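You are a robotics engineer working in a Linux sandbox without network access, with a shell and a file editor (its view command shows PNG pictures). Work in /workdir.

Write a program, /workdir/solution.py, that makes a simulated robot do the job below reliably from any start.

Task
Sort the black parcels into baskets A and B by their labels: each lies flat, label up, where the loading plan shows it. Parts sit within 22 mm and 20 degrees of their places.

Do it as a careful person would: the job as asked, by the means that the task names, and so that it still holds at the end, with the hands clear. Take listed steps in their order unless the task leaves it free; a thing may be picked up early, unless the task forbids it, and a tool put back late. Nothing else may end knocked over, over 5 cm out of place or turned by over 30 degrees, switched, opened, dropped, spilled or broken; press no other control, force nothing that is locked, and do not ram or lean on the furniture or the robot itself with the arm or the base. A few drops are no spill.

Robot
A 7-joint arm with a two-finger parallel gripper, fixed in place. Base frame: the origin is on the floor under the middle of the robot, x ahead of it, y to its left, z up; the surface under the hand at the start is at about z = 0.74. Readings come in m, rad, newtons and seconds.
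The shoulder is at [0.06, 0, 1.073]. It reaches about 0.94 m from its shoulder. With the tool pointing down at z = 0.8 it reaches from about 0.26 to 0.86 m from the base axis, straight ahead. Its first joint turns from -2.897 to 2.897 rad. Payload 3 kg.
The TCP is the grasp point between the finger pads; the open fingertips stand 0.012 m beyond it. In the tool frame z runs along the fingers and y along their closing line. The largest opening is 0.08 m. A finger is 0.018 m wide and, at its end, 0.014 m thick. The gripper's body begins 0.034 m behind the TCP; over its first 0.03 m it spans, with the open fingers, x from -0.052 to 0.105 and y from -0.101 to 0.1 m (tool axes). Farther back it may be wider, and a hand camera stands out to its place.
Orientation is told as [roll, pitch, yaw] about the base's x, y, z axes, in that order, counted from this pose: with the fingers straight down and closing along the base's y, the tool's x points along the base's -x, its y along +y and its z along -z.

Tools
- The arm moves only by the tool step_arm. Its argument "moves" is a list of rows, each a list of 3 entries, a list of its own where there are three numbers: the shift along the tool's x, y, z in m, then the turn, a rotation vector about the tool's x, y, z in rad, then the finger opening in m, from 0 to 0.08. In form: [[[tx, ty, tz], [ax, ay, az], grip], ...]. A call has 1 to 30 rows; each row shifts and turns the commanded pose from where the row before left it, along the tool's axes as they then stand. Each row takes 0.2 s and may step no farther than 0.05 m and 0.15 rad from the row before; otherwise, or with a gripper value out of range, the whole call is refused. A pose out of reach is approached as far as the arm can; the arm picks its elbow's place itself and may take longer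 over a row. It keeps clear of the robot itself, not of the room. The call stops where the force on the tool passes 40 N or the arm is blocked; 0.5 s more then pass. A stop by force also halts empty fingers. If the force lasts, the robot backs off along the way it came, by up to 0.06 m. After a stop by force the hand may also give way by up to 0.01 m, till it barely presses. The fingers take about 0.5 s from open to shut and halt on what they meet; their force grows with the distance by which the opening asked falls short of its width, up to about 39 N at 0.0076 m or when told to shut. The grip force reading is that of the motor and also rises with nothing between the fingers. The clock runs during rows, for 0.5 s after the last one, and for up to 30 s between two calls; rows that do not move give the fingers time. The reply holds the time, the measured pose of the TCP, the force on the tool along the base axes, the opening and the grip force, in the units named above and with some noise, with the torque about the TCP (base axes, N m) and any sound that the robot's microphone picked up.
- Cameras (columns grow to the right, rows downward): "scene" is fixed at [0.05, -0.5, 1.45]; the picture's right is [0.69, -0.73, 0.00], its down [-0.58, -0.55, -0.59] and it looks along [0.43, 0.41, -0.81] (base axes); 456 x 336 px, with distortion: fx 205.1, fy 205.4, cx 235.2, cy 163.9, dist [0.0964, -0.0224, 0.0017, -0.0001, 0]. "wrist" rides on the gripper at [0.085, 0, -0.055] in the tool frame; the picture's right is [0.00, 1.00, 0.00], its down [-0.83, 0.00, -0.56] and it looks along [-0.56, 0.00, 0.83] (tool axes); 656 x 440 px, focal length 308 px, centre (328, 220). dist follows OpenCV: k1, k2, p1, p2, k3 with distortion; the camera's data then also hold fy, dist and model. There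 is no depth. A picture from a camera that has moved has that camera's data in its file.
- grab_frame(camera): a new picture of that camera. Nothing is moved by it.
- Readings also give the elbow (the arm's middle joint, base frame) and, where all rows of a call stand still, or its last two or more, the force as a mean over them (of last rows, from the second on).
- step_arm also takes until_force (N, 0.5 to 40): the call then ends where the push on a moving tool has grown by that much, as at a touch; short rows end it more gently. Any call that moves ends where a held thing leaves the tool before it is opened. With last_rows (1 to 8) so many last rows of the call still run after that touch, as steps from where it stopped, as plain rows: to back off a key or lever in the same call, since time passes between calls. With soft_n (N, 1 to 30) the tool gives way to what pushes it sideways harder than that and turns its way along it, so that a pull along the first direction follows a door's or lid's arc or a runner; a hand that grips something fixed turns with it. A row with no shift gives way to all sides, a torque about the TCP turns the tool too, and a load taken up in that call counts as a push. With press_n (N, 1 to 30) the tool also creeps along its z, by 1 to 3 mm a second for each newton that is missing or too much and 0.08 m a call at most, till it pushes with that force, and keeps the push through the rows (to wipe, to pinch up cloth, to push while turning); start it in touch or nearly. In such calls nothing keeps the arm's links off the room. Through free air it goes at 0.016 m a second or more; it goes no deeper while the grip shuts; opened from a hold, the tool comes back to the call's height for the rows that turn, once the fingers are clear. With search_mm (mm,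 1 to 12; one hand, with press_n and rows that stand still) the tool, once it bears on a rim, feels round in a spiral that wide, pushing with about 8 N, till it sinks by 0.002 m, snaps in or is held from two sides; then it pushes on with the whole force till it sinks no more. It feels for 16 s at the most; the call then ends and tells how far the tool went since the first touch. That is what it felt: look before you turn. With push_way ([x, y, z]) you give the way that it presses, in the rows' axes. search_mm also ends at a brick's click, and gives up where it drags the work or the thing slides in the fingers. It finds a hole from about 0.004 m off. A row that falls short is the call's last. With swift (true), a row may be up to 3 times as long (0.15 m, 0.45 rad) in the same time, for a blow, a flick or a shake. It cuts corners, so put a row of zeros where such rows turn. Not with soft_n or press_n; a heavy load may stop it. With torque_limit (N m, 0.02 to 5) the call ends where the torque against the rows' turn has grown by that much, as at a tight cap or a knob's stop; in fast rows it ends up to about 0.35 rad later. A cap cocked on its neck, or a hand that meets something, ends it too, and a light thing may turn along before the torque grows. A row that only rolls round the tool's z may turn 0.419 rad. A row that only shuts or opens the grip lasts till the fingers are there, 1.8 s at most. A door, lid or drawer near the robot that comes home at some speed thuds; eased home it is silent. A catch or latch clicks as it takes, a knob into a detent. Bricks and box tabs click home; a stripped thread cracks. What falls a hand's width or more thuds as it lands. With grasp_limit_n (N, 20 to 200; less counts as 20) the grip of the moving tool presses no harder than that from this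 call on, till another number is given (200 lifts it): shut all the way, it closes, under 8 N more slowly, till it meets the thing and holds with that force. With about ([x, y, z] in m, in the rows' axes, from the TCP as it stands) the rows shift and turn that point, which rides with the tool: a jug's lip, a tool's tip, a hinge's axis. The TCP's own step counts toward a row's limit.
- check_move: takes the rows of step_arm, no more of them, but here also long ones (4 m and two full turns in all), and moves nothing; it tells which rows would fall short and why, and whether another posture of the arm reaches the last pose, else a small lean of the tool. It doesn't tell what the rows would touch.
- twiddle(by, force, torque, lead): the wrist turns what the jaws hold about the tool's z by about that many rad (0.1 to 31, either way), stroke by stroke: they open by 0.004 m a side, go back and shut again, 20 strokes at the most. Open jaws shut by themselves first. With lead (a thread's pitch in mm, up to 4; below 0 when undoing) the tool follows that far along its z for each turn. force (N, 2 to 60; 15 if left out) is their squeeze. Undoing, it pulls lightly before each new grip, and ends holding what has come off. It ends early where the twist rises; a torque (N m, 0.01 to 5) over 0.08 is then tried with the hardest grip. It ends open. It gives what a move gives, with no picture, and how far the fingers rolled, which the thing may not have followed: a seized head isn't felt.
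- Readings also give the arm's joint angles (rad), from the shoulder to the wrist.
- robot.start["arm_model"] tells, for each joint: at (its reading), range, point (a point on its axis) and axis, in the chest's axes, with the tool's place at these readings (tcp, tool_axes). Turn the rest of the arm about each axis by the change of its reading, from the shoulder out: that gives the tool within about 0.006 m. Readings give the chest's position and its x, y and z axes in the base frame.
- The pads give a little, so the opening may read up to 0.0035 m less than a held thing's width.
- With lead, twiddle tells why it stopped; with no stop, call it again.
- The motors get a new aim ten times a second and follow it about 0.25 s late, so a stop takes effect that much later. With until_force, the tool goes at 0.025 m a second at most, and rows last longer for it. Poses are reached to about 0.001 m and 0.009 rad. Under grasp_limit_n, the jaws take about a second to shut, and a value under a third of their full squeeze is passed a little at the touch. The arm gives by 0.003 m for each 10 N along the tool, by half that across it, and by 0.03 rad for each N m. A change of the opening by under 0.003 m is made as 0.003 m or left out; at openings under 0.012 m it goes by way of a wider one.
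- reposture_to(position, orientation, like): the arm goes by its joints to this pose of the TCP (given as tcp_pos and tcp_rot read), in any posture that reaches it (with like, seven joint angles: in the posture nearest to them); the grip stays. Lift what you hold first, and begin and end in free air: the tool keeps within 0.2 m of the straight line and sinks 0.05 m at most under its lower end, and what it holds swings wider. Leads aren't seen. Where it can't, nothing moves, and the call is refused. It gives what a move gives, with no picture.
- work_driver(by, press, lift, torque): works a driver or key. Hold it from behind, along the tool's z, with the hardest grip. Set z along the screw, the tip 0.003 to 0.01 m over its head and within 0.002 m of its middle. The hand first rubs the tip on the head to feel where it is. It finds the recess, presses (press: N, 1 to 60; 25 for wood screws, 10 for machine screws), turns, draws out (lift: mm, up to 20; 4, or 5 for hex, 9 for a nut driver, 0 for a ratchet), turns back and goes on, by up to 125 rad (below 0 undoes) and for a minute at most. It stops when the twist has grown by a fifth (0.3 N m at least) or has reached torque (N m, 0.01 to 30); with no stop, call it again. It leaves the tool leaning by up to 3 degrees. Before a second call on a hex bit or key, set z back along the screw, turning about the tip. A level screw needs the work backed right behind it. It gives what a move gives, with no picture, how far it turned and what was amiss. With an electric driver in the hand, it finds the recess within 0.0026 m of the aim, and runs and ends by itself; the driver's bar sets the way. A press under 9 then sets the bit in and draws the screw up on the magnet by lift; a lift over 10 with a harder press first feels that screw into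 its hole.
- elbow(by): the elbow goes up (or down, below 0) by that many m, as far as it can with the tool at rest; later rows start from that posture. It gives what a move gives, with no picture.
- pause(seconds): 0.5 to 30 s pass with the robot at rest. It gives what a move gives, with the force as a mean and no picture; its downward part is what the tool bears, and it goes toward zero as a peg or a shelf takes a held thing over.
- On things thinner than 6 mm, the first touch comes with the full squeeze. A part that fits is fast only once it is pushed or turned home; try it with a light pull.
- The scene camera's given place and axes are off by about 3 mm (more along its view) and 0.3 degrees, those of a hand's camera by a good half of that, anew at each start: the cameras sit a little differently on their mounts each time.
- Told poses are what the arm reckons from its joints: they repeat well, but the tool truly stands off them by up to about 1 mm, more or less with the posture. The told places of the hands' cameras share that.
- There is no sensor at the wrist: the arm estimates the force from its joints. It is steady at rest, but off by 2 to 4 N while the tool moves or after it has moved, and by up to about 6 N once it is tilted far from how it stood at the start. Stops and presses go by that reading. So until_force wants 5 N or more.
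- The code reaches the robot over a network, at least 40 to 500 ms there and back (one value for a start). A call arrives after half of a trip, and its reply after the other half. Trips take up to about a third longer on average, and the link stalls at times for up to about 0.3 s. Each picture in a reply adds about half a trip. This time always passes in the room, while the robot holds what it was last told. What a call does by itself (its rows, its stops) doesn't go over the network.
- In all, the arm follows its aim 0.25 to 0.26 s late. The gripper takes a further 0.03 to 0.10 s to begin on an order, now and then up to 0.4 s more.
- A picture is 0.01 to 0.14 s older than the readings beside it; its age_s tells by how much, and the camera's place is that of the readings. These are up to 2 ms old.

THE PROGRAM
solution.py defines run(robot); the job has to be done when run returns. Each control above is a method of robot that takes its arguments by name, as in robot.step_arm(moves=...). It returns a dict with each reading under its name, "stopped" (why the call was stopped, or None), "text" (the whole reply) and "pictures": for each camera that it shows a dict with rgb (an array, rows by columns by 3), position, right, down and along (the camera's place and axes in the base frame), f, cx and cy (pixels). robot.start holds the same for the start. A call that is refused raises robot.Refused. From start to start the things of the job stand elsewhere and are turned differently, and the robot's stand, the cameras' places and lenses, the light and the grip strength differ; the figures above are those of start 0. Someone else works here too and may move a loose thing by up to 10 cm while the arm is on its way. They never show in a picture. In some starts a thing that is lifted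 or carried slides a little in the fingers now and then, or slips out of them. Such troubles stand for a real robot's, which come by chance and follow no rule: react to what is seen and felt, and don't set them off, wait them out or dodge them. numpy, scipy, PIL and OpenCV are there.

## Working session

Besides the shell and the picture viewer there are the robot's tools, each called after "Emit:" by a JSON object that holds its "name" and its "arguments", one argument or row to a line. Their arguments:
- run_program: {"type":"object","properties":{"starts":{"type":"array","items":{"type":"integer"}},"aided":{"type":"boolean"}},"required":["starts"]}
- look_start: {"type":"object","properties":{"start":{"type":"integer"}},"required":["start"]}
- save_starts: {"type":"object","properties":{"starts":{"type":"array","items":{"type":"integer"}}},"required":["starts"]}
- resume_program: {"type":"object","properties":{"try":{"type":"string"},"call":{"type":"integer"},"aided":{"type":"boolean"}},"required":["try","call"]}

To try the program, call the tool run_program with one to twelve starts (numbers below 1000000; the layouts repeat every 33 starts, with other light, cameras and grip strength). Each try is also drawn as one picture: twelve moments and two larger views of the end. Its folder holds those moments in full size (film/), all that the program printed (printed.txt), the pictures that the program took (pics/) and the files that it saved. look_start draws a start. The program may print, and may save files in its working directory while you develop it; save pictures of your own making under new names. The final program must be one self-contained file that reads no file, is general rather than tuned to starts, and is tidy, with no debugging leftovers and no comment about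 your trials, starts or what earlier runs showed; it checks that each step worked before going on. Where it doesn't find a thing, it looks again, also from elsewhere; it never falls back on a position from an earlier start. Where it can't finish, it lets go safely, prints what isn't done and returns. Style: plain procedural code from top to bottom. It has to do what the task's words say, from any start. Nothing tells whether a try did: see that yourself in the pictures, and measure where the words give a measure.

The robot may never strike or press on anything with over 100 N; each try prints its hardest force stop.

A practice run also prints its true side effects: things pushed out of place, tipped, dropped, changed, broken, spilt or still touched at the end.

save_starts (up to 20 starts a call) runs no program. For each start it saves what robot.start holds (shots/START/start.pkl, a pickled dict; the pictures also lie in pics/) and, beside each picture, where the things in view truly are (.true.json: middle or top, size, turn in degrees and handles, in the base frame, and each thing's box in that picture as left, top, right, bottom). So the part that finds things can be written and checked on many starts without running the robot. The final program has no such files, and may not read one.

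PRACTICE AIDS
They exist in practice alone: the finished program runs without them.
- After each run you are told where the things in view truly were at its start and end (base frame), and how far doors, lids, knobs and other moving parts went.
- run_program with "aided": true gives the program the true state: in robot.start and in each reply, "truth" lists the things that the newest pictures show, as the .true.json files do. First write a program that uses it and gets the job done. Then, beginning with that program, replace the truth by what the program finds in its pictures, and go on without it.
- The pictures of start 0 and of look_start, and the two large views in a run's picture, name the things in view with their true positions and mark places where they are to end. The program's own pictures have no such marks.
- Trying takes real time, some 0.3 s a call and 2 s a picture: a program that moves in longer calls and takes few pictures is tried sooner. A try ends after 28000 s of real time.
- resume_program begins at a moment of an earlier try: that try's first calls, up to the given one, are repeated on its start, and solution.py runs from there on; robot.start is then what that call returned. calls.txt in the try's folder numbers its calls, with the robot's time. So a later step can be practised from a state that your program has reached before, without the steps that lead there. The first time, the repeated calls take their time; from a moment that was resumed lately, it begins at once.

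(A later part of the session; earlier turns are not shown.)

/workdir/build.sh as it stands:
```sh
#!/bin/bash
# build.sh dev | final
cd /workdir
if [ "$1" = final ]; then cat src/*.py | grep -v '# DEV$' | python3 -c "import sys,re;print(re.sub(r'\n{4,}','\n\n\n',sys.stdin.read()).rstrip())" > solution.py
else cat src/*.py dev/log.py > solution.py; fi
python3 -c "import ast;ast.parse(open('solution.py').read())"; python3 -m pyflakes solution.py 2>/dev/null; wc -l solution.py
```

```bash
cd /workdir && ./build.sh dev && wc -l src/*.py && cat src/10_head.py src/20_geom.py src/30_read.py
```

```text
1672 solution.py
   61 src/10_head.py
  184 src/20_geom.py
  100 src/30_read.py
  107 src/40_arm.py
  103 src/50_baskets.py
   74 src/55_plan.py
  217 src/60_parcels.py
  104 src/65_room.py
  157 src/68_look.py
  280 src/70_steps.py
  183 src/80_act.py
   67 src/90_main.py
 1637 total
"""Sorts the black parcels into baskets A and B as the loading plan shows them.

The robot finds the baskets, reads the plan and surveys the table with its hand
camera. It then loads one parcel after the other, end rows first. The hand is too
wide to reach the ends of a basket, so a parcel for an end row is set down in the
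middle and pushed home. A parcel that cannot be gripped is dragged clear, and one
whose label is not up is turned over in quarter turns.

Lengths are in metres and angles in degrees.
"""
from itertools import islice, permutations, product
from types import SimpleNamespace as Record

import cv2
import numpy as np
from scipy.optimize import least_squares
from scipy.spatial import KDTree
from scipy.spatial.transform import Rotation

TABLE = 0.74
UP = np.array([0.0, 0.0, 1.0])

# The two baskets stand side by side. In their frame u runs across both of them to
# the right, v away from the robot and the origin lies on the table between them.
BASKET_PITCH = 0.245
BASKET_FLOOR = TABLE + 0.003
BASKET_TOP = TABLE + 0.089
RIM_EDGE = TABLE + 0.078
RIM_HALF = np.array([0.119, 0.153])
MOUTH_HALF = np.array([0.109, 0.136])
FLOOR_HALF = np.array([0.097, 0.126])
BASKET_CORNER = 0.03
HAND_PLAY = np.array([0.047, 0.027])
END_ROW = 0.05

ARM_LENGTH = 0.72
CAMERA_ON_TOOL = np.array([0.085, 0.0, -0.055])
SIGHT_LINE = np.array([-0.42, 0.0, 0.908])
TOOL_DOWN = np.diag([-1.0, 1.0, -1.0])
FINGER_TIP = 0.012
FINGER_THICK = 0.0145
FINGER_TAPER = 0.12
FINGER_HALF = 0.009
FINGER_PARTS = [(-0.007, FINGER_TIP, 0.016), (-0.02, -0.007, 0.019), (-0.034, -0.02, 0.027)]
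RELEASE_PLAY = 0.006
STAND_OFF = 0.045
WIDEST = 0.08
GRIP_FORCE = 22

USUAL_HEIGHT = 0.027
CLUTTER_TOP = TABLE + 0.08
ALL_CODES = [letter + digit for letter in "AB" for digit in "123456789"]


class Mishap(Exception):
    """A step did not go as planned."""


class Replan(Exception):
    """A closer look has shown that a step has to be planned anew."""


# ---------------------------------------------------------------- geometry

def wrap(angle, period=360):
    return (angle + period / 2) % period - period / 2


def heading(vector):
    return np.degrees(np.arctan2(vector[1], vector[0]))


def direction(yaw):
    return np.array([np.cos(np.radians(yaw)), np.sin(np.radians(yaw)), 0.0])


def turned(yaw):
    return np.column_stack([direction(yaw), direction(yaw + 90), UP])


def unit(vector):
    return vector / np.maximum(np.linalg.norm(vector, axis=-1, keepdims=True), 1e-12)


def at_height(points, z):
    points = np.asarray(points)[..., :2]
    return np.concatenate([points, np.full_like(points[..., :1], z, float)], -1)


def level_distance(first, second):
    return np.linalg.norm((first - second)[..., :2], axis=-1)


def grid(*axes):
    return np.stack(np.meshgrid(*axes, indexing="ij"), -1).reshape(-1, len(axes))


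def box_corners(low, high):
    return grid(*zip(low, high))


def box_surface(half, step):
    axes = [np.linspace(-h, h, int(2 * h / step) + 2) for h in half]
    points = grid(*axes)
    return points[(np.abs(points) > np.asarray(half) - 1e-9).any(1)]


def rounded_outline(half, radius, step):
    """Points along a rectangle with rounded corners, and their outward normals."""
    core = np.asarray(half) - radius
    points, normals = [], []
    for axis, sign in product((0, 1), (-1, 1)):
        for along in np.arange(-core[1 - axis], core[1 - axis], step):
            points.append(np.roll([sign * core[axis], along], axis))
            normals.append(np.roll([sign, 0.0], axis))
    for angle in np.arange(1, 360, np.degrees(step / radius)):
        normals.append(direction(angle)[:2])
        points.append(np.sign(normals[-1]) * core)
    return np.array(points) + radius * np.array(normals), np.array(normals)


def changed(record, **fields):
    return Record(**{**vars(record), **fields})


# ---------------------------------------------------------------- pictures

def make_view(picture):
    """A picture with its camera. Blocked marks what the hand covers, hidden where no parcel can show."""
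    rgb = np.asarray(picture["rgb"], np.float32)
    smooth = cv2.GaussianBlur(rgb, (0, 0), 0.8)
    bright = smooth.max(-1) + 8
    hue = (smooth[..., 1] - np.maximum(smooth[..., 0], smooth[..., 2])) / bright
    hue -= np.median(np.append(hue[hue < 0.08], 0))
    return Record(
        position=np.array(picture["position"], float),
        axes=np.array([picture[key] for key in ("right", "down", "along")], float),
        focus=np.array([picture["f"], picture.get("fy", picture["f"])]),
        centre=np.array([picture["cx"], picture["cy"]]) - 0.5,
        distortion=picture.get("dist"),
        grey=rgb[..., :2].mean(-1), bright=bright, hue=hue, green=hue * bright,
        blocked=np.zeros(hue.shape, np.uint8), hidden=np.zeros(hue.shape, np.uint8))


def project(view, points):
    """Pixels of base frame points; those beside or behind the camera fall far outside."""
    local = (np.asarray(points) - view.position) @ view.axes.T
    flat = local[..., :2] / np.maximum(local[..., 2:], 1e-3)
    if view.distortion is not None:
        square = np.minimum((flat ** 2).sum(-1, keepdims=True), 4.0)
        flat = flat * (1 + view.distortion[0] * square + view.distortion[1] * square ** 2)
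    return np.clip(view.centre + view.focus * flat, -2e4, 2e4)


def corrected(view, fix):
    """The view as taken by a camera that is shifted and turned a little on its mount."""
    axes = Rotation.from_rotvec(fix[3:]).as_matrix() @ view.axes
    return changed(view, position=view.position + fix[:3] @ view.axes, axes=axes)


def silhouette(view, points):
    """The part of the picture that the convex hull of the points fills."""
    mask = np.zeros(view.grey.shape, np.uint8)
    points = points[(points - view.position) @ view.axes[2] > 0.01]
    if len(points) > 2:
        cv2.fillConvexPoly(mask, cv2.convexHull(np.int32(np.rint(project(view, points)))), 1)
    return mask


def outlines_of(mask, speck):
    """Outlines of a mask's parts without specks and threads, the largest first."""
    mask = cv2.morphologyEx(np.uint8(mask), cv2.MORPH_OPEN, np.ones((speck, speck)))
    outlines = cv2.findContours(mask, cv2.RETR_EXTERNAL, cv2.CHAIN_APPROX_NONE)[0]
    return sorted((outline[:, 0] for outline in outlines), key=cv2.contourArea, reverse=True)


def rays(view, pixels):
    return (np.asarray(pixels) - view.centre) / view.focus @ view.axes[:2] + view.axes[2]


def on_level(view, pixels, z):
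    sight = rays(view, pixels)
    return view.position + sight * (z - view.position[2]) / np.minimum(sight[..., 2:], -1e-3)


def sample(image, pixels, outside=0.0):
    flat = np.asarray(pixels, np.float32).reshape(-1, 2)
    padded = np.pad(flat, ((0, -len(flat) % 512 + 512), (0, 0))).reshape(-1, 512, 2)
    values = cv2.remap(image, padded, None, cv2.INTER_LINEAR, borderValue=outside)
    return values.ravel()[:len(flat)].reshape(np.shape(pixels)[:-1])


def triangulate(views, pixels):
    """The points that the views show at these pixels, and by how much the worst line of sight misses."""
    sight = np.array([unit(rays(view, seen)) for view, seen in zip(views, pixels)])
    across = np.eye(3) - sight[..., :, None] * sight[..., None, :]
    eyes = np.array([view.position for view in views])
    pull = np.einsum("vpij,vj->pi", across, eyes)
    points = np.linalg.solve(across.sum(0) + 1e-9 * np.eye(3), pull[..., None])[..., 0]
    return points, np.linalg.norm(np.cross(points - eyes[:, None], sight), axis=-1).max()


def falling_edges(image, pixels, normals, reach):
    """Where the image falls most steeply along each normal, and the levels on both sides."""
    steps = np.arange(-reach - 2, reach + 2.01, 0.5)
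    profile = sample(image, pixels[:, None] + steps[:, None] * normals[:, None])
    fall = np.maximum(profile[:, 2:-6] + profile[:, 3:-5] - profile[:, 5:-3] - profile[:, 6:-2], 1e-3)
    steps = steps[4:-4]
    peak = np.argmax(fall * (1 - 0.4 * (steps / reach) ** 2), axis=1)
    weight = fall ** 2 * (np.abs(steps - steps[peak, None]) < 1.3)
    rows = np.arange(len(peak))
    return (weight @ steps) / weight.sum(1), profile[rows, peak], profile[rows, peak + 8]


def fit_quad(image, outline):
    """The four sharp corners of a bright four-sided patch, clockwise in the picture."""
    hull = cv2.convexHull(outline).astype(np.float32)
    if len(hull) < 4:
        return None
    quad = cv2.approxPolyN(hull, 4).reshape(-1, 2).astype(float)
    if len(quad) != 4 or cv2.contourArea(outline) < 0.7 * cv2.contourArea(np.float32(quad)):
        return None
    if cv2.contourArea(np.float32(quad), True) < 0:
        quad = quad[::-1]
    for reach in (3.0, 1.5):
        lines = []
        for start, end in zip(quad, np.roll(quad, -1, 0)):
            if np.linalg.norm(end - start) < 6:
                return None
            normals = np.tile(unit(end - start)[::-1] * [1, -1], (16, 1))
            points = np.linspace(start, end, 22)[3:-3]
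            points += falling_edges(image, points, normals, reach)[0][:, None] * normals
            dx, dy, x, y = cv2.fitLine(np.float32(points), cv2.DIST_L1, 0, 0.01, 0.01).ravel()
            lines.append([dy, -dx, dx * y - dy * x])
        meet = np.cross(np.roll(lines, 1, 0), lines)
        if np.abs(meet[:, 2]).min() < 0.2:
            return None
        quad = (meet[:, :2] / meet[:, 2:]).astype(float)
    return quad


def straightened(image, quad, width, height):
    frame = np.float32([[0, 0], [width, 0], [width, height], [0, height]]) - 0.5
    return cv2.warpPerspective(image, cv2.getPerspectiveTransform(np.float32(quad), frame), (width, height))


# ---------------------------------------------------------------- reading

def glyph_shape(ink):
    """Stroke directions of one character over a coarse grid, whatever its place, size and slant."""
    m = cv2.moments(ink)
    if m["m00"] < 1 or m["mu02"] < 1:
        return np.zeros(4 * 6 * 5, np.float32)
    slant = np.clip(m["mu11"] / m["mu02"], -0.3, 0.1)
    tall = np.sqrt(m["mu02"] / m["m00"])
    wide = np.sqrt(max(m["mu20"] - 2 * slant * m["mu11"] + slant ** 2 * m["mu02"], 0) / m["m00"])
    sx, sy = max(wide, 0.4 * tall) / 6.5, tall / 8.5
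    warp = np.array([[sx, slant * sy, 0], [0, sy, 0]])
    warp[:, 2] = np.array([m["m10"], m["m01"]]) / m["m00"] - warp[:, :2] @ [14.5, 17.5]
    image = cv2.warpAffine(ink, warp, (30, 36), flags=cv2.INTER_LINEAR | cv2.WARP_INVERSE_MAP)
    dy, dx = np.gradient(cv2.GaussianBlur(image, (0, 0), 1.0))
    strength, angle = np.hypot(dx, dy), np.arctan2(dy, dx)
    planes = np.dstack([strength * np.maximum(np.cos(2 * angle - k * np.pi / 2), 0) for k in range(4)])
    cells = cv2.resize(cv2.GaussianBlur(np.float32(planes), (0, 0), 1.8), (5, 6), interpolation=cv2.INTER_AREA)
    shape = cells.ravel() ** 0.7
    return unit(shape - shape.mean())


def draw_alphabet():
    """Shapes of the letters and digits in several fonts, weights and slants."""
    alphabet = {}
    fonts = (cv2.FONT_HERSHEY_SIMPLEX, cv2.FONT_HERSHEY_COMPLEX, cv2.FONT_HERSHEY_SCRIPT_SIMPLEX)
    for char, font, weight, slant in product("AB123456789", fonts, (3, 6), (0, 0.15, 0.3)):
        if char.isdigit() or font == cv2.FONT_HERSHEY_SIMPLEX:
            ink = cv2.putText(np.zeros((80, 90), np.uint8), char, (15, 62), font, 2, 255, weight, cv2.LINE_AA)
            ink = cv2.warpAffine(np.float32(ink) / 255, np.float32([[1, -slant, 40 * slant], [0, 1, 0]]), (90, 80))
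            alphabet.setdefault(char, []).append(glyph_shape(ink))
    return {char: np.array(shapes) for char, shapes in alphabet.items()}


ALPHABET = draw_alphabet()


def likeness(ink):
    shape = glyph_shape(ink)
    return {char: float((shapes @ shape).max()) for char, shapes in ALPHABET.items()}


def ink_of(paper):
    """How dark the strokes on a straightened piece of paper are, from 0 to 1."""
    blank = cv2.morphologyEx(cv2.GaussianBlur(paper, (0, 0), 1.0), cv2.MORPH_CLOSE, np.ones((15, 15)))
    ink = (1 - paper / np.maximum(blank, 1))[4:-4, 5:-5]
    return np.float32(np.clip(ink / max(np.percentile(ink, 97), 0.12) - 0.25, 0, 0.75) / 0.75)


def score_codes(image, quad, codes):
    """How well each code of a letter and a digit fits the label whose top left corner is quad[0]."""
    ink = ink_of(straightened(image, quad, 100, 56))
    rows, columns = np.indices(ink.shape)
    cuts = [columns + slant * (rows - 24) - x for slant in (0, 0.1, 0.2) for x in range(38, 58, 2)]
    cut = min(cuts, key=lambda c: (ink * np.exp(-c ** 2 / 12)).sum() + 0.02 * abs(c[24, 47]))
    letter, digit = likeness(ink * (cut < 0)), likeness(ink * (cut >= 0))
    return np.array([(letter[code[0]] + digit[code[1]]) / 2 for code in codes])


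def edge_quality(view, quad):
    """How much of a quad's edge is a sharp step from plain paper to something darker, mostly black."""
    sides = np.roll(quad, -1, 0) - quad
    points = (quad + np.linspace(0.06, 0.94, 12)[:, None, None] * sides).reshape(-1, 2)
    normals = np.tile(unit(sides)[:, ::-1] * [1, -1], (12, 1))
    if sample(view.hidden, points + 2 * normals, 1).any():
        return 0.0
    shift, paper, frame = falling_edges(view.grey, points, normals, 2.0)
    if np.mean(frame < 0.55 * paper) < 0.5:
        return 0.0
    plain = np.clip(1.3 - 4 * np.abs(sample(view.grey, points - 3.5 * normals) / np.median(paper) - 1), 0, 1)
    return np.mean(np.clip(1.2 - np.abs(shift) / 2, 0, 1) * (frame < 0.9 * paper) * (0.3 + 0.7 * plain))


def find_labels(view, codes):
    """The legible labels in a view: for each code its corners from the top left on, clockwise."""
    quads = []
    white = np.where(view.hue < 0.1, cv2.GaussianBlur(view.grey, (0, 0), 0.6), 0)
    for level, thread in product(np.percentile(white, 99.5) * np.arange(0.25, 0.95, 0.07), (1, 3)):
        mask = cv2.morphologyEx(np.uint8(white > level), cv2.MORPH_OPEN, np.ones((thread, thread)))
        outlines, tree = cv2.findContours(mask, cv2.RETR_CCOMP, cv2.CHAIN_APPROX_SIMPLE)
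        for outline, links in zip(outlines, tree[0] if outlines else ()):
            quad = fit_quad(view.grey, outline) if links[3] < 0 and 300 < cv2.contourArea(outline) < 45000 else None
            if quad is not None:
                quads.append((edge_quality(view, quad), quad))
    labels, taken = {}, []
    for quality, quad in sorted(quads, key=lambda entry: -entry[0]):
        if quality < 0.7 or any(cv2.pointPolygonTest(np.float32(other), quad.mean(0), False) > 0 for other in taken):
            continue
        scores = np.array([score_codes(view.grey, np.roll(quad, -k, 0), codes) for k in range(4)])
        turn, index = np.unravel_index(scores.argmax(), scores.shape)
        second, best = np.sort(scores.ravel())[-2:]
        DEBUG.append((quality,codes[index],best,best-second,quad))  # DEV
        if best > 0.66:
            taken.append(quad)
        if best > max(0.66, second + 0.02, labels.get(codes[index], (0,))[0]):
            labels[codes[index]] = best, np.roll(quad, -turn, 0)
    return {code: quad for code, (_, quad) in labels.items()}

DEBUG=[]  # DEV
```

```bash
cd /workdir && cat src/40_arm.py src/50_baskets.py src/55_plan.py
```

```text
# ---------------------------------------------------------------- moving the arm
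# A pose is [x, y, z, yaw, tilt]. At tilt 0 the fingers point down and close across
# direction(yaw), with the camera behind them. A positive tilt raises the camera.

def tool_axes(pose):
    sine, cosine = np.sin(np.radians(pose[4])), np.cos(np.radians(pose[4]))
    return turned(pose[3]) @ np.array([[cosine, 0, sine], [0, 1, 0], [-sine, 0, cosine]]) @ TOOL_DOWN


def make_pose(point, yaw, tilt=0.0):
    """A pose whose yaw is counted the way round that the last joint can follow."""
    middle = heading(point) + 45
    return np.array([*point, middle + wrap(yaw - middle), tilt])


def shifted(pose, shift):
    return pose + np.r_[shift, 0, 0]


def raised(pose, z):
    return shifted(pose, (z - pose[2]) * UP)


def backed_off(pose, distance):
    return shifted(pose, -distance * tool_axes(pose)[:, 2])


def between(start, goal, step, turn):
    """Evenly spaced poses after start, up to and including goal."""
    count = max(np.linalg.norm(goal[:3] - start[:3]) / step, np.linalg.norm(goal[3:] - start[3:]) / turn)
    return np.linspace(start, goal, max(int(np.ceil(count)), 1) + 1)[1:]


def wrist_of(job, pose):
    """Where the wrist joint lies when it is as near to the shoulder as it can be."""
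    forward = tool_axes(pose)[:, 2]
    hub = pose[:3] - 0.207 * forward
    inward = job.shoulder - hub
    return hub + 0.088 * unit(inward - (inward @ forward) * forward)


def in_reach(job, pose, spare=0.0):
    """A quick test of the arm's length and of the last joint's range, with the elbow up."""
    inward = job.shoulder - wrist_of(job, pose)
    stretch = np.linalg.norm(inward)
    if not 0.27 + spare < stretch < ARM_LENGTH - 0.007 - spare:
        return False
    forearm = inward + np.sqrt(ARM_LENGTH ** 2 - stretch ** 2) * unit(np.cross(inward, np.cross(UP, inward)))
    rough = pose[3] - heading(pose)
    return abs(rough + wrap(heading(forearm @ tool_axes(pose)) - rough) - 45) < 164 - 400 * spare


def note_reading(job, reading):
    job.reading = reading
    job.axes = Rotation.from_euler("xyz", reading["tcp_rot"]).as_matrix() @ TOOL_DOWN
    yaw = heading(job.axes[:, 1]) - 90
    tilt = np.degrees(np.arctan2(job.axes[2, 0], -job.axes[2, 2]))
    job.pose = make_pose(reading["tcp_pos"], yaw, tilt)


def rows_through(job, poses, largest_turn=0.14):
    rows, point, axes = [], job.pose[:3], job.axes
    for pose in poses:
        turn = Rotation.from_matrix(axes.T @ tool_axes(pose)).as_rotvec()
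        parts = int(np.linalg.norm(turn) / largest_turn) + 1
        for _ in range(parts):
            rows.append([(axes.T @ (pose[:3] - point) / parts).tolist(), (turn / parts).tolist(), job.opening])
            axes = axes @ Rotation.from_rotvec(turn / parts).as_matrix()
        point = pose[:3]
    return rows


def arm_can_follow(job, path):
    """Asks the robot whether it would get through these poses from where it stands."""
    poses = [pose for start, goal in zip([job.pose, *path], path) for pose in between(start, goal, 1.0, 50)]
    try:
        reply = job.robot.check_move(moves=rows_through(job, poses, 1.0))
    except job.robot.Refused:
        return False
    return "row " not in str(reply.get("would fall short", ""))


def move(job, path, step=0.04, **limits):
    """Goes through the poses in straight lines, resting at each. Tells whether it arrived."""
    poses = []
    for start, goal in zip([job.pose, *path], path):
        poses += [*between(start, goal, step, 7), goal]
    rows = rows_through(job, poses)
    for first in range(0, len(rows), 30):
        note_reading(job, job.robot.step_arm(moves=rows[first:first + 30], **limits))
        if job.reading["stopped"]:
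            return False
    return np.linalg.norm(job.pose[:3] - path[-1][:3]) < 0.005


def feel_towards(job, pose):
    """Goes slowly towards the pose until something is touched. Tells how far was left to go."""
    move(job, [pose], step=0.005, until_force=6)
    return np.linalg.norm(job.pose[:3] - pose[:3])


def set_fingers(job, opening):
    job.opening = float(np.clip(opening, 0, WIDEST))
    still = [[0, 0, 0], [0, 0, 0], job.opening]
    note_reading(job, job.robot.step_arm(moves=[still], grasp_limit_n=GRIP_FORCE))


# ---------------------------------------------------------------- the baskets

def from_basket(job, points):
    """Base frame points for points given as u, v and height."""
    return np.asarray(points) @ turned(job.basket[2]).T + at_height(job.basket, 0)


def to_basket(job, points):
    return (np.asarray(points) - at_height(job.basket, 0)) @ turned(job.basket[2])


def basket_ring(job, side, half, z, step=0.006):
    outline = rounded_outline(half, BASKET_CORNER, step)[0] + [side * BASKET_PITCH / 2, 0]
    return from_basket(job, at_height(outline, z))


def in_basket(job, point):
    return bool((np.abs(to_basket(job, point)[:2]) < RIM_HALF + [BASKET_PITCH / 2, 0]).all())


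def ground_at(job, point):
    return BASKET_FLOOR if in_basket(job, point) else TABLE


def basket_green(view):
    return np.uint8(view.hue > 0.26)


def draw_rim():
    """Points and outward normals of the rims' outer edge, less the handles and where the baskets meet."""
    points, normals = rounded_outline(RIM_HALF, BASKET_CORNER, 0.005)
    keep = (normals[:, 0] > -0.5) & (np.abs(points[:, 0]) > 0.058)
    points, normals = points[keep] + [BASKET_PITCH / 2, 0], normals[keep]
    return at_height(np.vstack([points, -points]), RIM_EDGE), at_height(np.vstack([normals, -normals]), 0)


RIM, RIM_NORMALS = draw_rim()


def rim_pixels(view, basket, points):
    return project(view, points @ turned(basket[2]).T + at_height(basket, 0))


def rim_edges(view, basket, reach):
    """The rim points found near where they should show, with their pixels and normals, and how many should."""
    pixels = rim_pixels(view, basket, RIM)
    normals = unit(rim_pixels(view, basket, RIM + 0.001 * np.cross(UP, RIM_NORMALS)) - pixels)[:, ::-1] * [-1, 1]
    camera = (view.position - at_height(basket, 0)) @ turned(basket[2])
    shown = ((RIM - camera) * RIM_NORMALS).sum(1) > 0
    for offset in (-6, 0, 6):
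        shown &= sample(view.blocked, pixels + offset * normals, 1) == 0
    shift, inside, outside = falling_edges(view.green, pixels, normals, reach)
    found = shown & (inside > 0.22 * sample(view.bright, pixels - 3 * normals)) & (outside < 0.6 * inside)
    return RIM[found], (pixels + shift[:, None] * normals)[found], normals[found], shown.sum()


def fit_rim(views, basket, reaches, calibrate=False):
    """Fits the baskets' x, y and yaw to the views. Also gives the camera's fix and the share of rim that agrees."""
    def fix_of(guess):
        return guess[3:] if calibrate else np.zeros(6)

    def misses(guess):
        return [((rim_pixels(corrected(view, fix_of(guess)), guess, points) - pixels) * normals).sum(1)
                for view, (points, pixels, normals, _) in zip(views, edges)]

    start = np.r_[basket, np.zeros(6 * calibrate)]
    spread = np.array([0.02, 0.02, 5, *[0.0015] * 3, *[0.003] * 3])[:len(start)]
    guess = start
    for reach in reaches:
        edges = [rim_edges(corrected(view, fix_of(guess)), guess, reach) for view in views]
        guess = least_squares(lambda x: np.concatenate([*misses(x), 2 * (x - start) / spread]), guess,
                              x_scale=spread, loss="soft_l1", f_scale=reach / 3).x
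    agreeing = np.sum(np.abs(np.concatenate(misses(guess))) < 2.0)
    return guess[:3], fix_of(guess), agreeing / max(sum(shown for *_, shown in edges), 20)


def outline_baskets(view):
    """The baskets' rough x, y and yaw from the green in a view, and whether all of them was seen."""
    green = cv2.morphologyEx(basket_green(view), cv2.MORPH_CLOSE, np.ones((3, 3)))
    outlines = [outline for outline in outlines_of(green, 5) if cv2.contourArea(outline) > 3000]
    if not outlines:
        return None, False
    points = on_level(view, np.vstack(outlines), RIM_EDGE)
    middle, size, yaw = cv2.minAreaRect(np.float32(points[:, :2]))
    right = heading(middle) - 90
    basket = np.r_[middle, right + wrap(yaw + 90 * (size[1] > size[0]) - right, 180)]
    return basket, bool(np.abs(np.sort(size) / 2 - [RIM_HALF[1], RIM_HALF[0] + BASKET_PITCH / 2]).max() < 0.015)


def tag_score(job, view, side):
    """How much more the tag on a basket's far wall looks like an A than like a B."""
    corners = [[-0.08, MOUTH_HALF[1], BASKET_TOP], [0.08, MOUTH_HALF[1], BASKET_TOP],
               [0.08, FLOOR_HALF[1], BASKET_FLOOR], [-0.08, FLOOR_HALF[1], BASKET_FLOOR]]
    quad = project(view, from_basket(job, np.array(corners) + [side * BASKET_PITCH / 2, 0, 0]))
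    tags = outlines_of(straightened(basket_green(view) | view.blocked, quad, 200, 108) == 0, 11)
    if not tags:
        return 0.0
    x, y, width, height = cv2.boundingRect(tags[0])
    paper = straightened(view.grey, quad, 200, 108)[y:y + height, x:x + width]
    scores = likeness(ink_of(paper[2:-2, width // 6:-width // 6]))
    return scores["A"] - scores["B"]


# ---------------------------------------------------------------- the plan

def label_axes(corners):
    """A label's reading direction, its upward direction and its normal as columns, and its size."""
    along = (corners[1] + corners[2] - corners[0] - corners[3]) / 2
    across = (corners[0] + corners[1] - corners[2] - corners[3]) / 2
    normal = unit(np.cross(along, across))
    axes = np.column_stack([unit(along), np.cross(normal, unit(along)), normal])
    return axes, np.linalg.norm([along, across], axis=1)


def pale_green(view):
    return np.uint8((view.hue > 0.07) & (view.hue < 0.21) & (view.bright > 0.6 * np.median(view.bright)))


def locate_board(views):
    """A point of the plan amid its cells and the axes of its board, from two views, or None."""
    labels = []
    for view in views:
        view.hidden = np.ones_like(view.hidden)
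        for outline in outlines_of(pale_green(view), 3)[:2]:
            cv2.fillConvexPoly(view.hidden, cv2.convexHull(outline), 0)
        view.hidden |= view.blocked
        labels.append(find_labels(view, ALL_CODES))
    cells = [triangulate(views, [labels[0][code], labels[1][code]]) for code in labels[0] if code in labels[1]]
    points = np.array([corners for corners, miss in cells if miss < 0.003]).reshape(-1, 3)
    if len(points) < 16:
        return None
    normal = np.linalg.svd(points - points.mean(0))[2][2]
    normal *= np.sign(normal[2])
    right = unit(np.cross(UP, normal))
    return points.mean(0), np.column_stack([right, np.cross(normal, right), normal])


def read_cell(grey, outline):
    """The code in one cell of the straightened plan, or None."""
    inner = cv2.erode(cv2.fillConvexPoly(np.zeros(grey.shape, np.uint8), outline, 1), np.ones((5, 5))) > 0
    papers = outlines_of(inner & (grey > 0.7 * np.percentile(grey[inner], 90)), 1)
    x, y, width, height = cv2.boundingRect(papers[0])
    scores = score_codes(grey, np.array([[0, 0], [1, 0], [1, 1], [0, 1]]) * [width, height] + [x, y], ALL_CODES)
    second, best = np.sort(scores)[-2:]
    return ALL_CODES[scores.argmax()] if best > max(0.75, second + 0.02) else None


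def read_board(view, origin, axes):
    """The places that the plan shows, by code, and the board's corners. None unless the view shows it whole."""
    dot, canvas = 0.0007, np.array([1000, 700])
    frame = np.array([[-1, 1], [1, 1], [1, -1], [-1, -1]]) * canvas * dot / 2
    quad = project(view, origin + frame @ axes[:, :2].T)
    grey, green, pale, shown = (straightened(image, quad, *canvas)
                                for image in (view.grey, view.green, pale_green(view), 1 - view.blocked))
    panels = sorted((np.array(cv2.boundingRect(outline)) for outline in outlines_of(pale, 5)[:2]), key=lambda r: r[0])
    if len(panels) < 2 or np.abs(panels[0][1:] - panels[1][1:]).max() * dot > 0.005:
        return None
    scale = BASKET_PITCH / (panels[1][0] - panels[0][0])
    places = {}
    for side, (x, y, width, height) in zip((-1, 1), panels):
        panel = np.s_[y:y + height, x:x + width]
        if shown[panel].mean() < 0.97 or abs(height / width / (FLOOR_HALF[1] / FLOOR_HALF[0]) - 1) > 0.1:
            return None
        for outline in outlines_of(green[panel] < 0.5 * np.median(green[panel]), 15):
            middle, size, _ = cv2.minAreaRect(outline)
            spot = (np.array(middle) + 0.5 - [width / 2, height / 2]) * [scale, -scale]
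            if min(size) * scale > 0.025 and (np.abs(spot) < FLOOR_HALF - 0.01).all():
                size = np.sort(size)[::-1] * np.sqrt(cv2.contourArea(outline) / np.prod(size)) * scale
                places[read_cell(grey[panel], outline) or len(places)] = Record(
                    side=side, spot=spot, size=np.r_[size + 0.002, USUAL_HEIGHT], label=None, sightings=[], precision=0)
    if not places or not set(places) <= set(ALL_CODES):
        return None
    left, top = (panels[0][:2] - canvas / 2) * [dot, -dot] + [-0.02, 0.06]
    right = (panels[1][0] + panels[1][2] - canvas[0] / 2) * dot + 0.02
    return places, origin + box_corners([left, (TABLE - origin[2]) / axes[2, 1]], [right, top]) @ axes[:, :2].T
```

```bash
cd /workdir && cat src/60_parcels.py src/65_room.py
```

```text
# ---------------------------------------------------------------- seeing parcels
# A parcel's axes are its length, its width and the way its label faces. Its code is
# None until the label has been read.

def corners_of(parcel, margin=0.0):
    return parcel.centre + box_corners(-parcel.size / 2 - margin, parcel.size / 2 + margin) @ parcel.axes.T


def half_height(parcel):
    return np.abs(parcel.axes[2]) @ parcel.size / 2


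def label_up(parcel):
    return parcel.axes[2, 2] > 0.7


def lies_on_ground(job, parcel):
    foot = parcel.centre[2] - half_height(parcel)
    return np.abs(parcel.axes[2]).max() > 0.999 and abs(foot - ground_at(job, parcel.centre)) < 0.002


def forget(job, parcels):
    job.parcels = [parcel for parcel in job.parcels if not any(parcel is other for other in parcels)]


def hide_fixtures(job, view):
    view.hidden = view.blocked | silhouette(view, job.board)
    walls, mouths = np.zeros_like(view.hidden), np.zeros_like(view.hidden)
    for side in (-1, 1):
        rings = [basket_ring(job, side, RIM_HALF + 0.003, z) for z in (RIM_EDGE - 0.005, BASKET_TOP)]
        walls |= silhouette(view, np.vstack([*rings, basket_ring(job, side, FLOOR_HALF + 0.005, TABLE)]))
        mouths |= silhouette(view, basket_ring(job, side, MOUTH_HALF, BASKET_TOP))
    view.hidden |= walls & ~mouths


def fit_label(view, quad, size, centre, axes):
    """The centre and axes of a label of known size, from one view and a first guess."""
    outline = np.array([[-1, 1], [1, 1], [1, -1], [-1, -1]]) * size / 2
    noise = 0.3 + 0.008 * np.linalg.norm(quad[2] - quad[0])

    def pose_of(change):
        return centre + change[:3], Rotation.from_rotvec(change[3:]).as_matrix() @ axes

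    def misses(change):
        middle, frame = pose_of(change)
        return np.r_[(project(view, middle + outline @ frame[:, :2].T) - quad).ravel() / noise, change[3:] / 0.15]

    return pose_of(least_squares(misses, np.zeros(6), x_scale=[0.003] * 3 + [0.1] * 3).x)


def measure_label(job, place, view, quad):
    """Learns a label's size and its parcel's height from the two sightings that differ most."""
    for earlier, seen in place.sightings:
        corners, miss = triangulate([earlier, view], [seen, quad])
        axes, size = label_axes(corners)
        middle = corners.mean(0)
        parallax = np.linalg.norm(np.cross(unit(earlier.position - middle), unit(view.position - middle)))
        precision = parallax / np.linalg.norm([earlier.position - middle, view.position - middle])
        height = middle[2] + 0.001 - ground_at(job, middle)
        plausible = 0.017 < height < place.size[1] and axes[2, 2] > 0.94
        if miss < 0.0015 and parallax > 0.2 and precision > place.precision and plausible:
            place.label, place.precision, place.size[2] = size, precision, height
    place.sightings = [*place.sightings[-3:], (view, quad)]


def note_label(job, view, code, quad):
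    place = job.places[code]
    corners = on_level(view, quad, TABLE + place.size[2])
    axes, size = label_axes(corners)
    skew = np.linalg.norm(corners[0] + corners[2] - corners[1] - corners[3])
    if place.label is None and not (skew < 0.004 and np.all((size < place.size[:2]) & (size > place.size[:2] / 2))):
        return
    measure_label(job, place, view, quad)
    place.label = size if place.label is None else place.label
    middle, axes = fit_label(view, quad, place.label, corners.mean(0), axes)
    top = ground_at(job, middle) + place.size[2] - 0.001
    slack = 0.005 + 0.03 * np.linalg.norm(middle - view.position)
    if axes[2, 2] > 0.96 and middle[2] < top + slack:
        corners = on_level(view, quad, top)
        middle, axes = corners.mean(0), label_axes(corners)[0]
    parcel = Record(code=code, centre=middle - axes[:, 2] * (place.size[2] / 2 - 0.001), axes=axes,
                    size=place.size.copy(), view=view)
    if label_up(parcel):
        forget(job, [other for other in job.parcels if other.code == code
                     or np.linalg.norm(other.centre - parcel.centre) < (0.017 if other.code else 0.027)])
        job.parcels.append(parcel)


def dark_mask(view):
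    return (view.bright < 0.56 * np.median(view.bright[view.hue < 0.07])) & (view.hue < 0.15)


def note_view(job, view):
    """Updates the parcels whose labels show and forgets those whose places are seen to be empty."""
    hide_fixtures(job, view)
    for code, quad in find_labels(view, list(job.places)).items():
        note_label(job, view, code, quad)
    dark = dark_mask(view)
    for parcel in list(job.parcels):
        shown = not sample(view.hidden, project(view, corners_of(parcel)), 1).any()
        if shown and parcel.view is not view and dark[silhouette(view, corners_of(parcel)) > 0].mean() < 0.1:
            forget(job, [parcel])


COMPASS = np.array([direction(yaw)[:2] for yaw in range(0, 360, 15)])


def dark_patches(job, view, ignored=None):
    """Black patches that no known parcel explains, with how far each reaches in every direction."""
    covered = view.hidden.copy()
    for parcel in job.parcels:
        if parcel is not ignored:
            covered |= silhouette(view, corners_of(parcel, 0.003))
    near_cover = cv2.dilate(covered, np.ones((7, 7)), borderValue=1)
    patches = []
    for outline in outlines_of(cv2.morphologyEx(np.uint8(dark_mask(view) & (covered == 0)), cv2.MORPH_CLOSE,
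                                                np.ones((3, 3))), 4):
        ground = on_level(view, cv2.convexHull(outline)[:, 0], TABLE + USUAL_HEIGHT / 2)
        middle, sides, _ = cv2.minAreaRect(np.float32(ground[:, :2]))
        if min(sides) > 0.018 and max(sides) > 0.04:
            reach = outline @ COMPASS.T
            patches.append(Record(view=view, outline=outline, middle=at_height(middle, TABLE), breadth=min(sides),
                                  length=max(sides), reach=reach.max(0) + 0.5,
                                  whole=not sample(near_cover, outline, 1).any(),
                                  free=sample(near_cover, outline[reach.argmax(0)], 1) == 0))
    return patches


def fit_box(job, patches, middle, yaw, extents):
    """The x, y, yaw and extents of an upright box whose outlines are the patches, and the misfit in metres."""
    rounding, shrinkage = 0.003, 0.0008
    ground = ground_at(job, middle)

    def misses(box):
        corners = box_corners(rounding - box[3:] / 2, box[3:] / 2 - rounding) @ turned(box[2]).T
        centre = at_height(box, ground + box[5] / 2)
        found = []
        for patch in patches:
            dot = (centre - patch.view.position) @ patch.view.axes[2] / patch.view.focus[0]
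            short = (patch.reach - (project(patch.view, centre + corners) @ COMPASS.T).max(0)) * dot - rounding + shrinkage
            found.append(short * np.where(short > 0, 1, patch.free * (0.7 if patch.whole else 0.3)))
        return np.concatenate([*found, (box[3:] - extents) * 1.5])

    fit = least_squares(misses, np.r_[middle[:2], yaw, extents], x_scale=[1, 1, 2000, 1, 1, 1],
                        loss="soft_l1", f_scale=0.001, max_nfev=25)
    return fit.x, np.sqrt(2 * fit.cost / (len(patches) * len(COMPASS)))


def brightness_of(views, parcel, facing):
    """How light the middle of one of a parcel's broad faces is in the views that show it."""
    points = parcel.centre + (grid([-0.25, 0, 0.25], [-0.25, 0.25], [facing / 2]) * parcel.size) @ parcel.axes.T
    levels = [sample(view.bright, project(view, points)).mean() / np.median(view.bright) for view in views
              if unit(view.position - parcel.centre) @ parcel.axes[:, 2] * facing > 0.2]
    return np.mean(levels) if levels else 0.6


def unread_codes(job):
    return [code for code in job.places if all(parcel.code != code for parcel in job.parcels)]


def note_dark_parcels(job, views):
    """Adds the parcels that show no label, from their outlines in two or more views."""
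    patches = [patch for view in views for patch in dark_patches(job, view) if patch.length < 0.15]
    for seed in sorted(patches, key=lambda patch: (not patch.whole, -patch.breadth)):
        group = [patch for patch in patches if level_distance(patch.middle, seed.middle) < 0.035]
        known = any(level_distance(parcel.centre, seed.middle) < 0.025 for parcel in job.parcels)
        if known or len({id(patch.view) for patch in group}) < 2 or len(job.parcels) >= len(job.places):
            continue
        size = np.mean([job.places[code].size for code in unread_codes(job)], 0)
        ground = on_level(seed.view, seed.outline, TABLE + size[2])
        yaw = cv2.minAreaRect(np.float32(ground[:, :2]))[2]
        fits = [(*fit_box(job, group, seed.middle, yaw, size[list(order)]), order) for order in permutations(range(3))]
        box, misfit, order = min(fits, key=lambda fit: fit[1])
        axes = turned(box[2])[:, np.argsort(order)]
        axes[:, 2] *= -1
        axes[:, 1] = np.cross(axes[:, 2], axes[:, 0])
        parcel = Record(code=None, centre=at_height(box, ground_at(job, seed.middle) + box[5] / 2), axes=axes,
                        size=box[3:][np.argsort(order)], view=seed.view)
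        shown = [patch.view for patch in group]
        if order[2] != 2 and brightness_of(shown, parcel, -1) > brightness_of(shown, parcel, 1):
            parcel.axes = axes * [1, -1, -1]
        print('blob',box.round(4),round(misfit,4),order,len(group),[round(brightness_of(shown, parcel, k),2) for k in (1,-1)])  # DEV
        if misfit < 0.003 and np.abs(parcel.size - size).max() < 0.015:
            job.parcels.append(parcel)


def refit_dark_parcel(job, view, parcel):
    """Corrects the place and yaw of a parcel by its outline in a view. Tells whether that was found."""
    patches = [patch for patch in dark_patches(job, view, parcel) if level_distance(patch.middle, parcel.centre) < 0.03]
    if not patches:
        return False
    order = np.argsort(np.abs(parcel.axes[2]))
    yaw = heading(parcel.axes[:, order[0]])
    box, misfit = fit_box(job, patches[:1], parcel.centre, yaw, parcel.size[order])
    print('refit',((box[:2]-parcel.centre[:2])*1e3).round(1),round(box[2]-yaw,1),((box[3:]-parcel.size[order])*1e3).round(1),round(misfit,4))  # DEV
    if misfit < 0.003:
        parcel.centre, parcel.axes = at_height(box, parcel.centre[2]), turned(box[2] - yaw) @ parcel.axes
    return misfit < 0.003


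def note_clutter(job, views):
    """Keeps the hand away from dark things on the table that are too large to be parcels."""
    cells = from_basket(job, grid(np.arange(-0.75, 0.75, 0.012), np.arange(-0.2, 0.45, 0.012), [TABLE + 0.02]))
    dark, light = np.zeros((2, len(cells)), bool)
    for view in views:
        large, unsure = np.zeros_like(view.hidden), np.uint8(dark_mask(view))
        for patch in dark_patches(job, view):
            hull = cv2.convexHull(patch.outline)
            cv2.fillConvexPoly(unsure, hull, 1)
            if patch.breadth > 0.09:
                cv2.fillConvexPoly(large, hull, 1)
        dark |= sample(large, project(view, cells)) > 0
        light |= sample(cv2.dilate(unsure, np.ones((5, 5))) | view.hidden, project(view, cells), 1) == 0
    feet = cells[dark & ~light]
    job.clutter = np.vstack([job.clutter, *(at_height(feet, z) for z in np.linspace(TABLE, CLUTTER_TOP, 7))])


# ---------------------------------------------------------------- keeping clear
# Obstacles are clouds of points. The hand is a set of boxes along the tool's axes.

def parcel_points(parcel):
    return parcel.centre + box_surface(parcel.size / 2, 0.007) @ parcel.axes.T


def obstacles(job, ignored=None):
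    clouds = [job.clutter, *(parcel_points(parcel) for parcel in job.parcels if parcel is not ignored)]
    for side in (-1, 1):
        for share in np.linspace(0, 1, 11):
            half = FLOOR_HALF + share * (MOUTH_HALF - FLOOR_HALF)
            clouds.append(basket_ring(job, side, half, BASKET_FLOOR + share * (BASKET_TOP - BASKET_FLOOR), 0.008))
        clouds += [basket_ring(job, side, RIM_HALF + 0.001, z, 0.008) for z in (RIM_EDGE - 0.003, BASKET_TOP)]
    if len(job.board):
        left, right = np.linspace(*job.board[:2], 20), np.linspace(*job.board[2:], 20)
        behind = 0.04 * direction(heading(job.board[1] - job.board[0]))
        clouds.append(np.linspace(left, right, 28).reshape(-1, 3))
        for edge in (left, right, left + behind, right + behind):
            clouds.append(np.linspace(edge, at_height(edge, TABLE), 16).reshape(-1, 3))
    return np.vstack(clouds)


def hand_boxes(opening):
    """Lower and upper corners of the fingers, the hand's body, the camera and the flange."""
    boxes = [[[-0.026, -0.101, -0.05], [0.026, 0.101, -0.034]], [[-0.033, -0.101, -0.11], [0.033, 0.101, -0.05]],
             [[-0.052, -0.03, -0.11], [0.0, 0.03, -0.041]], [[0.0, -0.022, -0.11], [0.097, 0.022, -0.047]],
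             [[0.09, -0.022, -0.11], [0.11, 0.022, -0.062]], [[-0.055, -0.055, -0.3], [0.055, 0.055, -0.11]]]
    for side, (low, high, thick) in product((-1, 1), FINGER_PARTS):
        inner, outer = sorted([side * opening / 2, side * (opening / 2 + thick)])
        boxes.append([[-FINGER_HALF, inner, low], [FINGER_HALF, outer, high]])
    return np.array(boxes)


def gap_to(points, origin, axes, boxes):
    """How far the points stay outside the boxes, up to 0.03."""
    local = (points - origin) @ axes
    local = local[((local > boxes.min((0, 1)) - 0.03) & (local < boxes.max((0, 1)) + 0.03)).all(1)]
    outside = np.abs(local[:, None] - boxes.mean(1)) - (boxes[:, 1] - boxes[:, 0]) / 2
    return outside.max(2).min(initial=0.03)


def parcel_clearance(points, parcel):
    return gap_to(points, parcel.centre, parcel.axes, np.array([[-parcel.size / 2, parcel.size / 2]]))


def clearance(job, points, pose, opening):
    """How far the hand and the wrist stay from the obstacles and the table, or -1 out of reach."""
    if not in_reach(job, pose):
        return -1.0
    axes, boxes = tool_axes(pose), hand_boxes(opening)
    lowest = pose[2] + (boxes * axes[2]).min(1).sum(1).min()
    tall = points[points[:, 2] > BASKET_TOP + 0.01]
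    wrist = np.linalg.norm(tall - wrist_of(job, pose), axis=1).min(initial=1.0) - 0.085
    return min(gap_to(points, pose[:3], axes, boxes), wrist, 4 * (lowest - TABLE))


def nearby(points, centre, radius):
    return points[level_distance(points, centre) < radius]


def carried(parcel, start, goal):
    """The parcel as it lies after riding with the hand from one pose to another."""
    turn = tool_axes(goal) @ tool_axes(start).T
    return changed(parcel, centre=goal[:3] + turn @ (parcel.centre - start[:3]), axes=turn @ parcel.axes)


def route(job, goal):
    """The lowest clear way to the pose, as poses to pass: up, across and down. None if there is none."""
    points, start = obstacles(job), job.pose

    def room(pose):
        hand = clearance(job, points, pose, job.reading["opening"])
        if job.held is None:
            return hand
        load = carried(job.held.parcel, job.held.pose, pose)
        return min(hand, parcel_clearance(points, load) - 0.01, load.centre[2] - half_height(load) - TABLE - 0.01)

    def clear(first, last, margin):
        return all(room(pose) >= margin for pose in between(first, last, 0.02, 10))

    detours = [[], [make_pose(from_basket(job, [0, -0.05, 0]), (start[3] + goal[3]) / 2)]]
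    for detour, z in product(detours, TABLE + np.array([0, 0.07, 0.10, 0.13, 0.16, 0.21, 0.27, 0.33, 0.39])):
        path = [raised(pose, max(pose[2], z)) for pose in (start, *detour, goal)]
        if (all(clear(first, last, 0.011) for first, last in zip(path, path[1:])) and room(path[0]) >= 0.011
                and clear(start, path[0], min(room(start), 0.008) - 0.004)
                and clear(path[-1], goal, max(min(room(goal), 0.008) - 0.002, -0.009))
                and arm_can_follow(job, [*path, goal])):
            return [*path, goal]
    return None


def follow(job, path, step=0.04):
    if not move(job, path, step):
        raise Mishap(f"a move ended early ({job.reading['stopped']})")


def travel(job, goal):
    path = route(job, goal)
    if path is None:
        raise Mishap("the hand has no clear way")
    follow(job, path)
```

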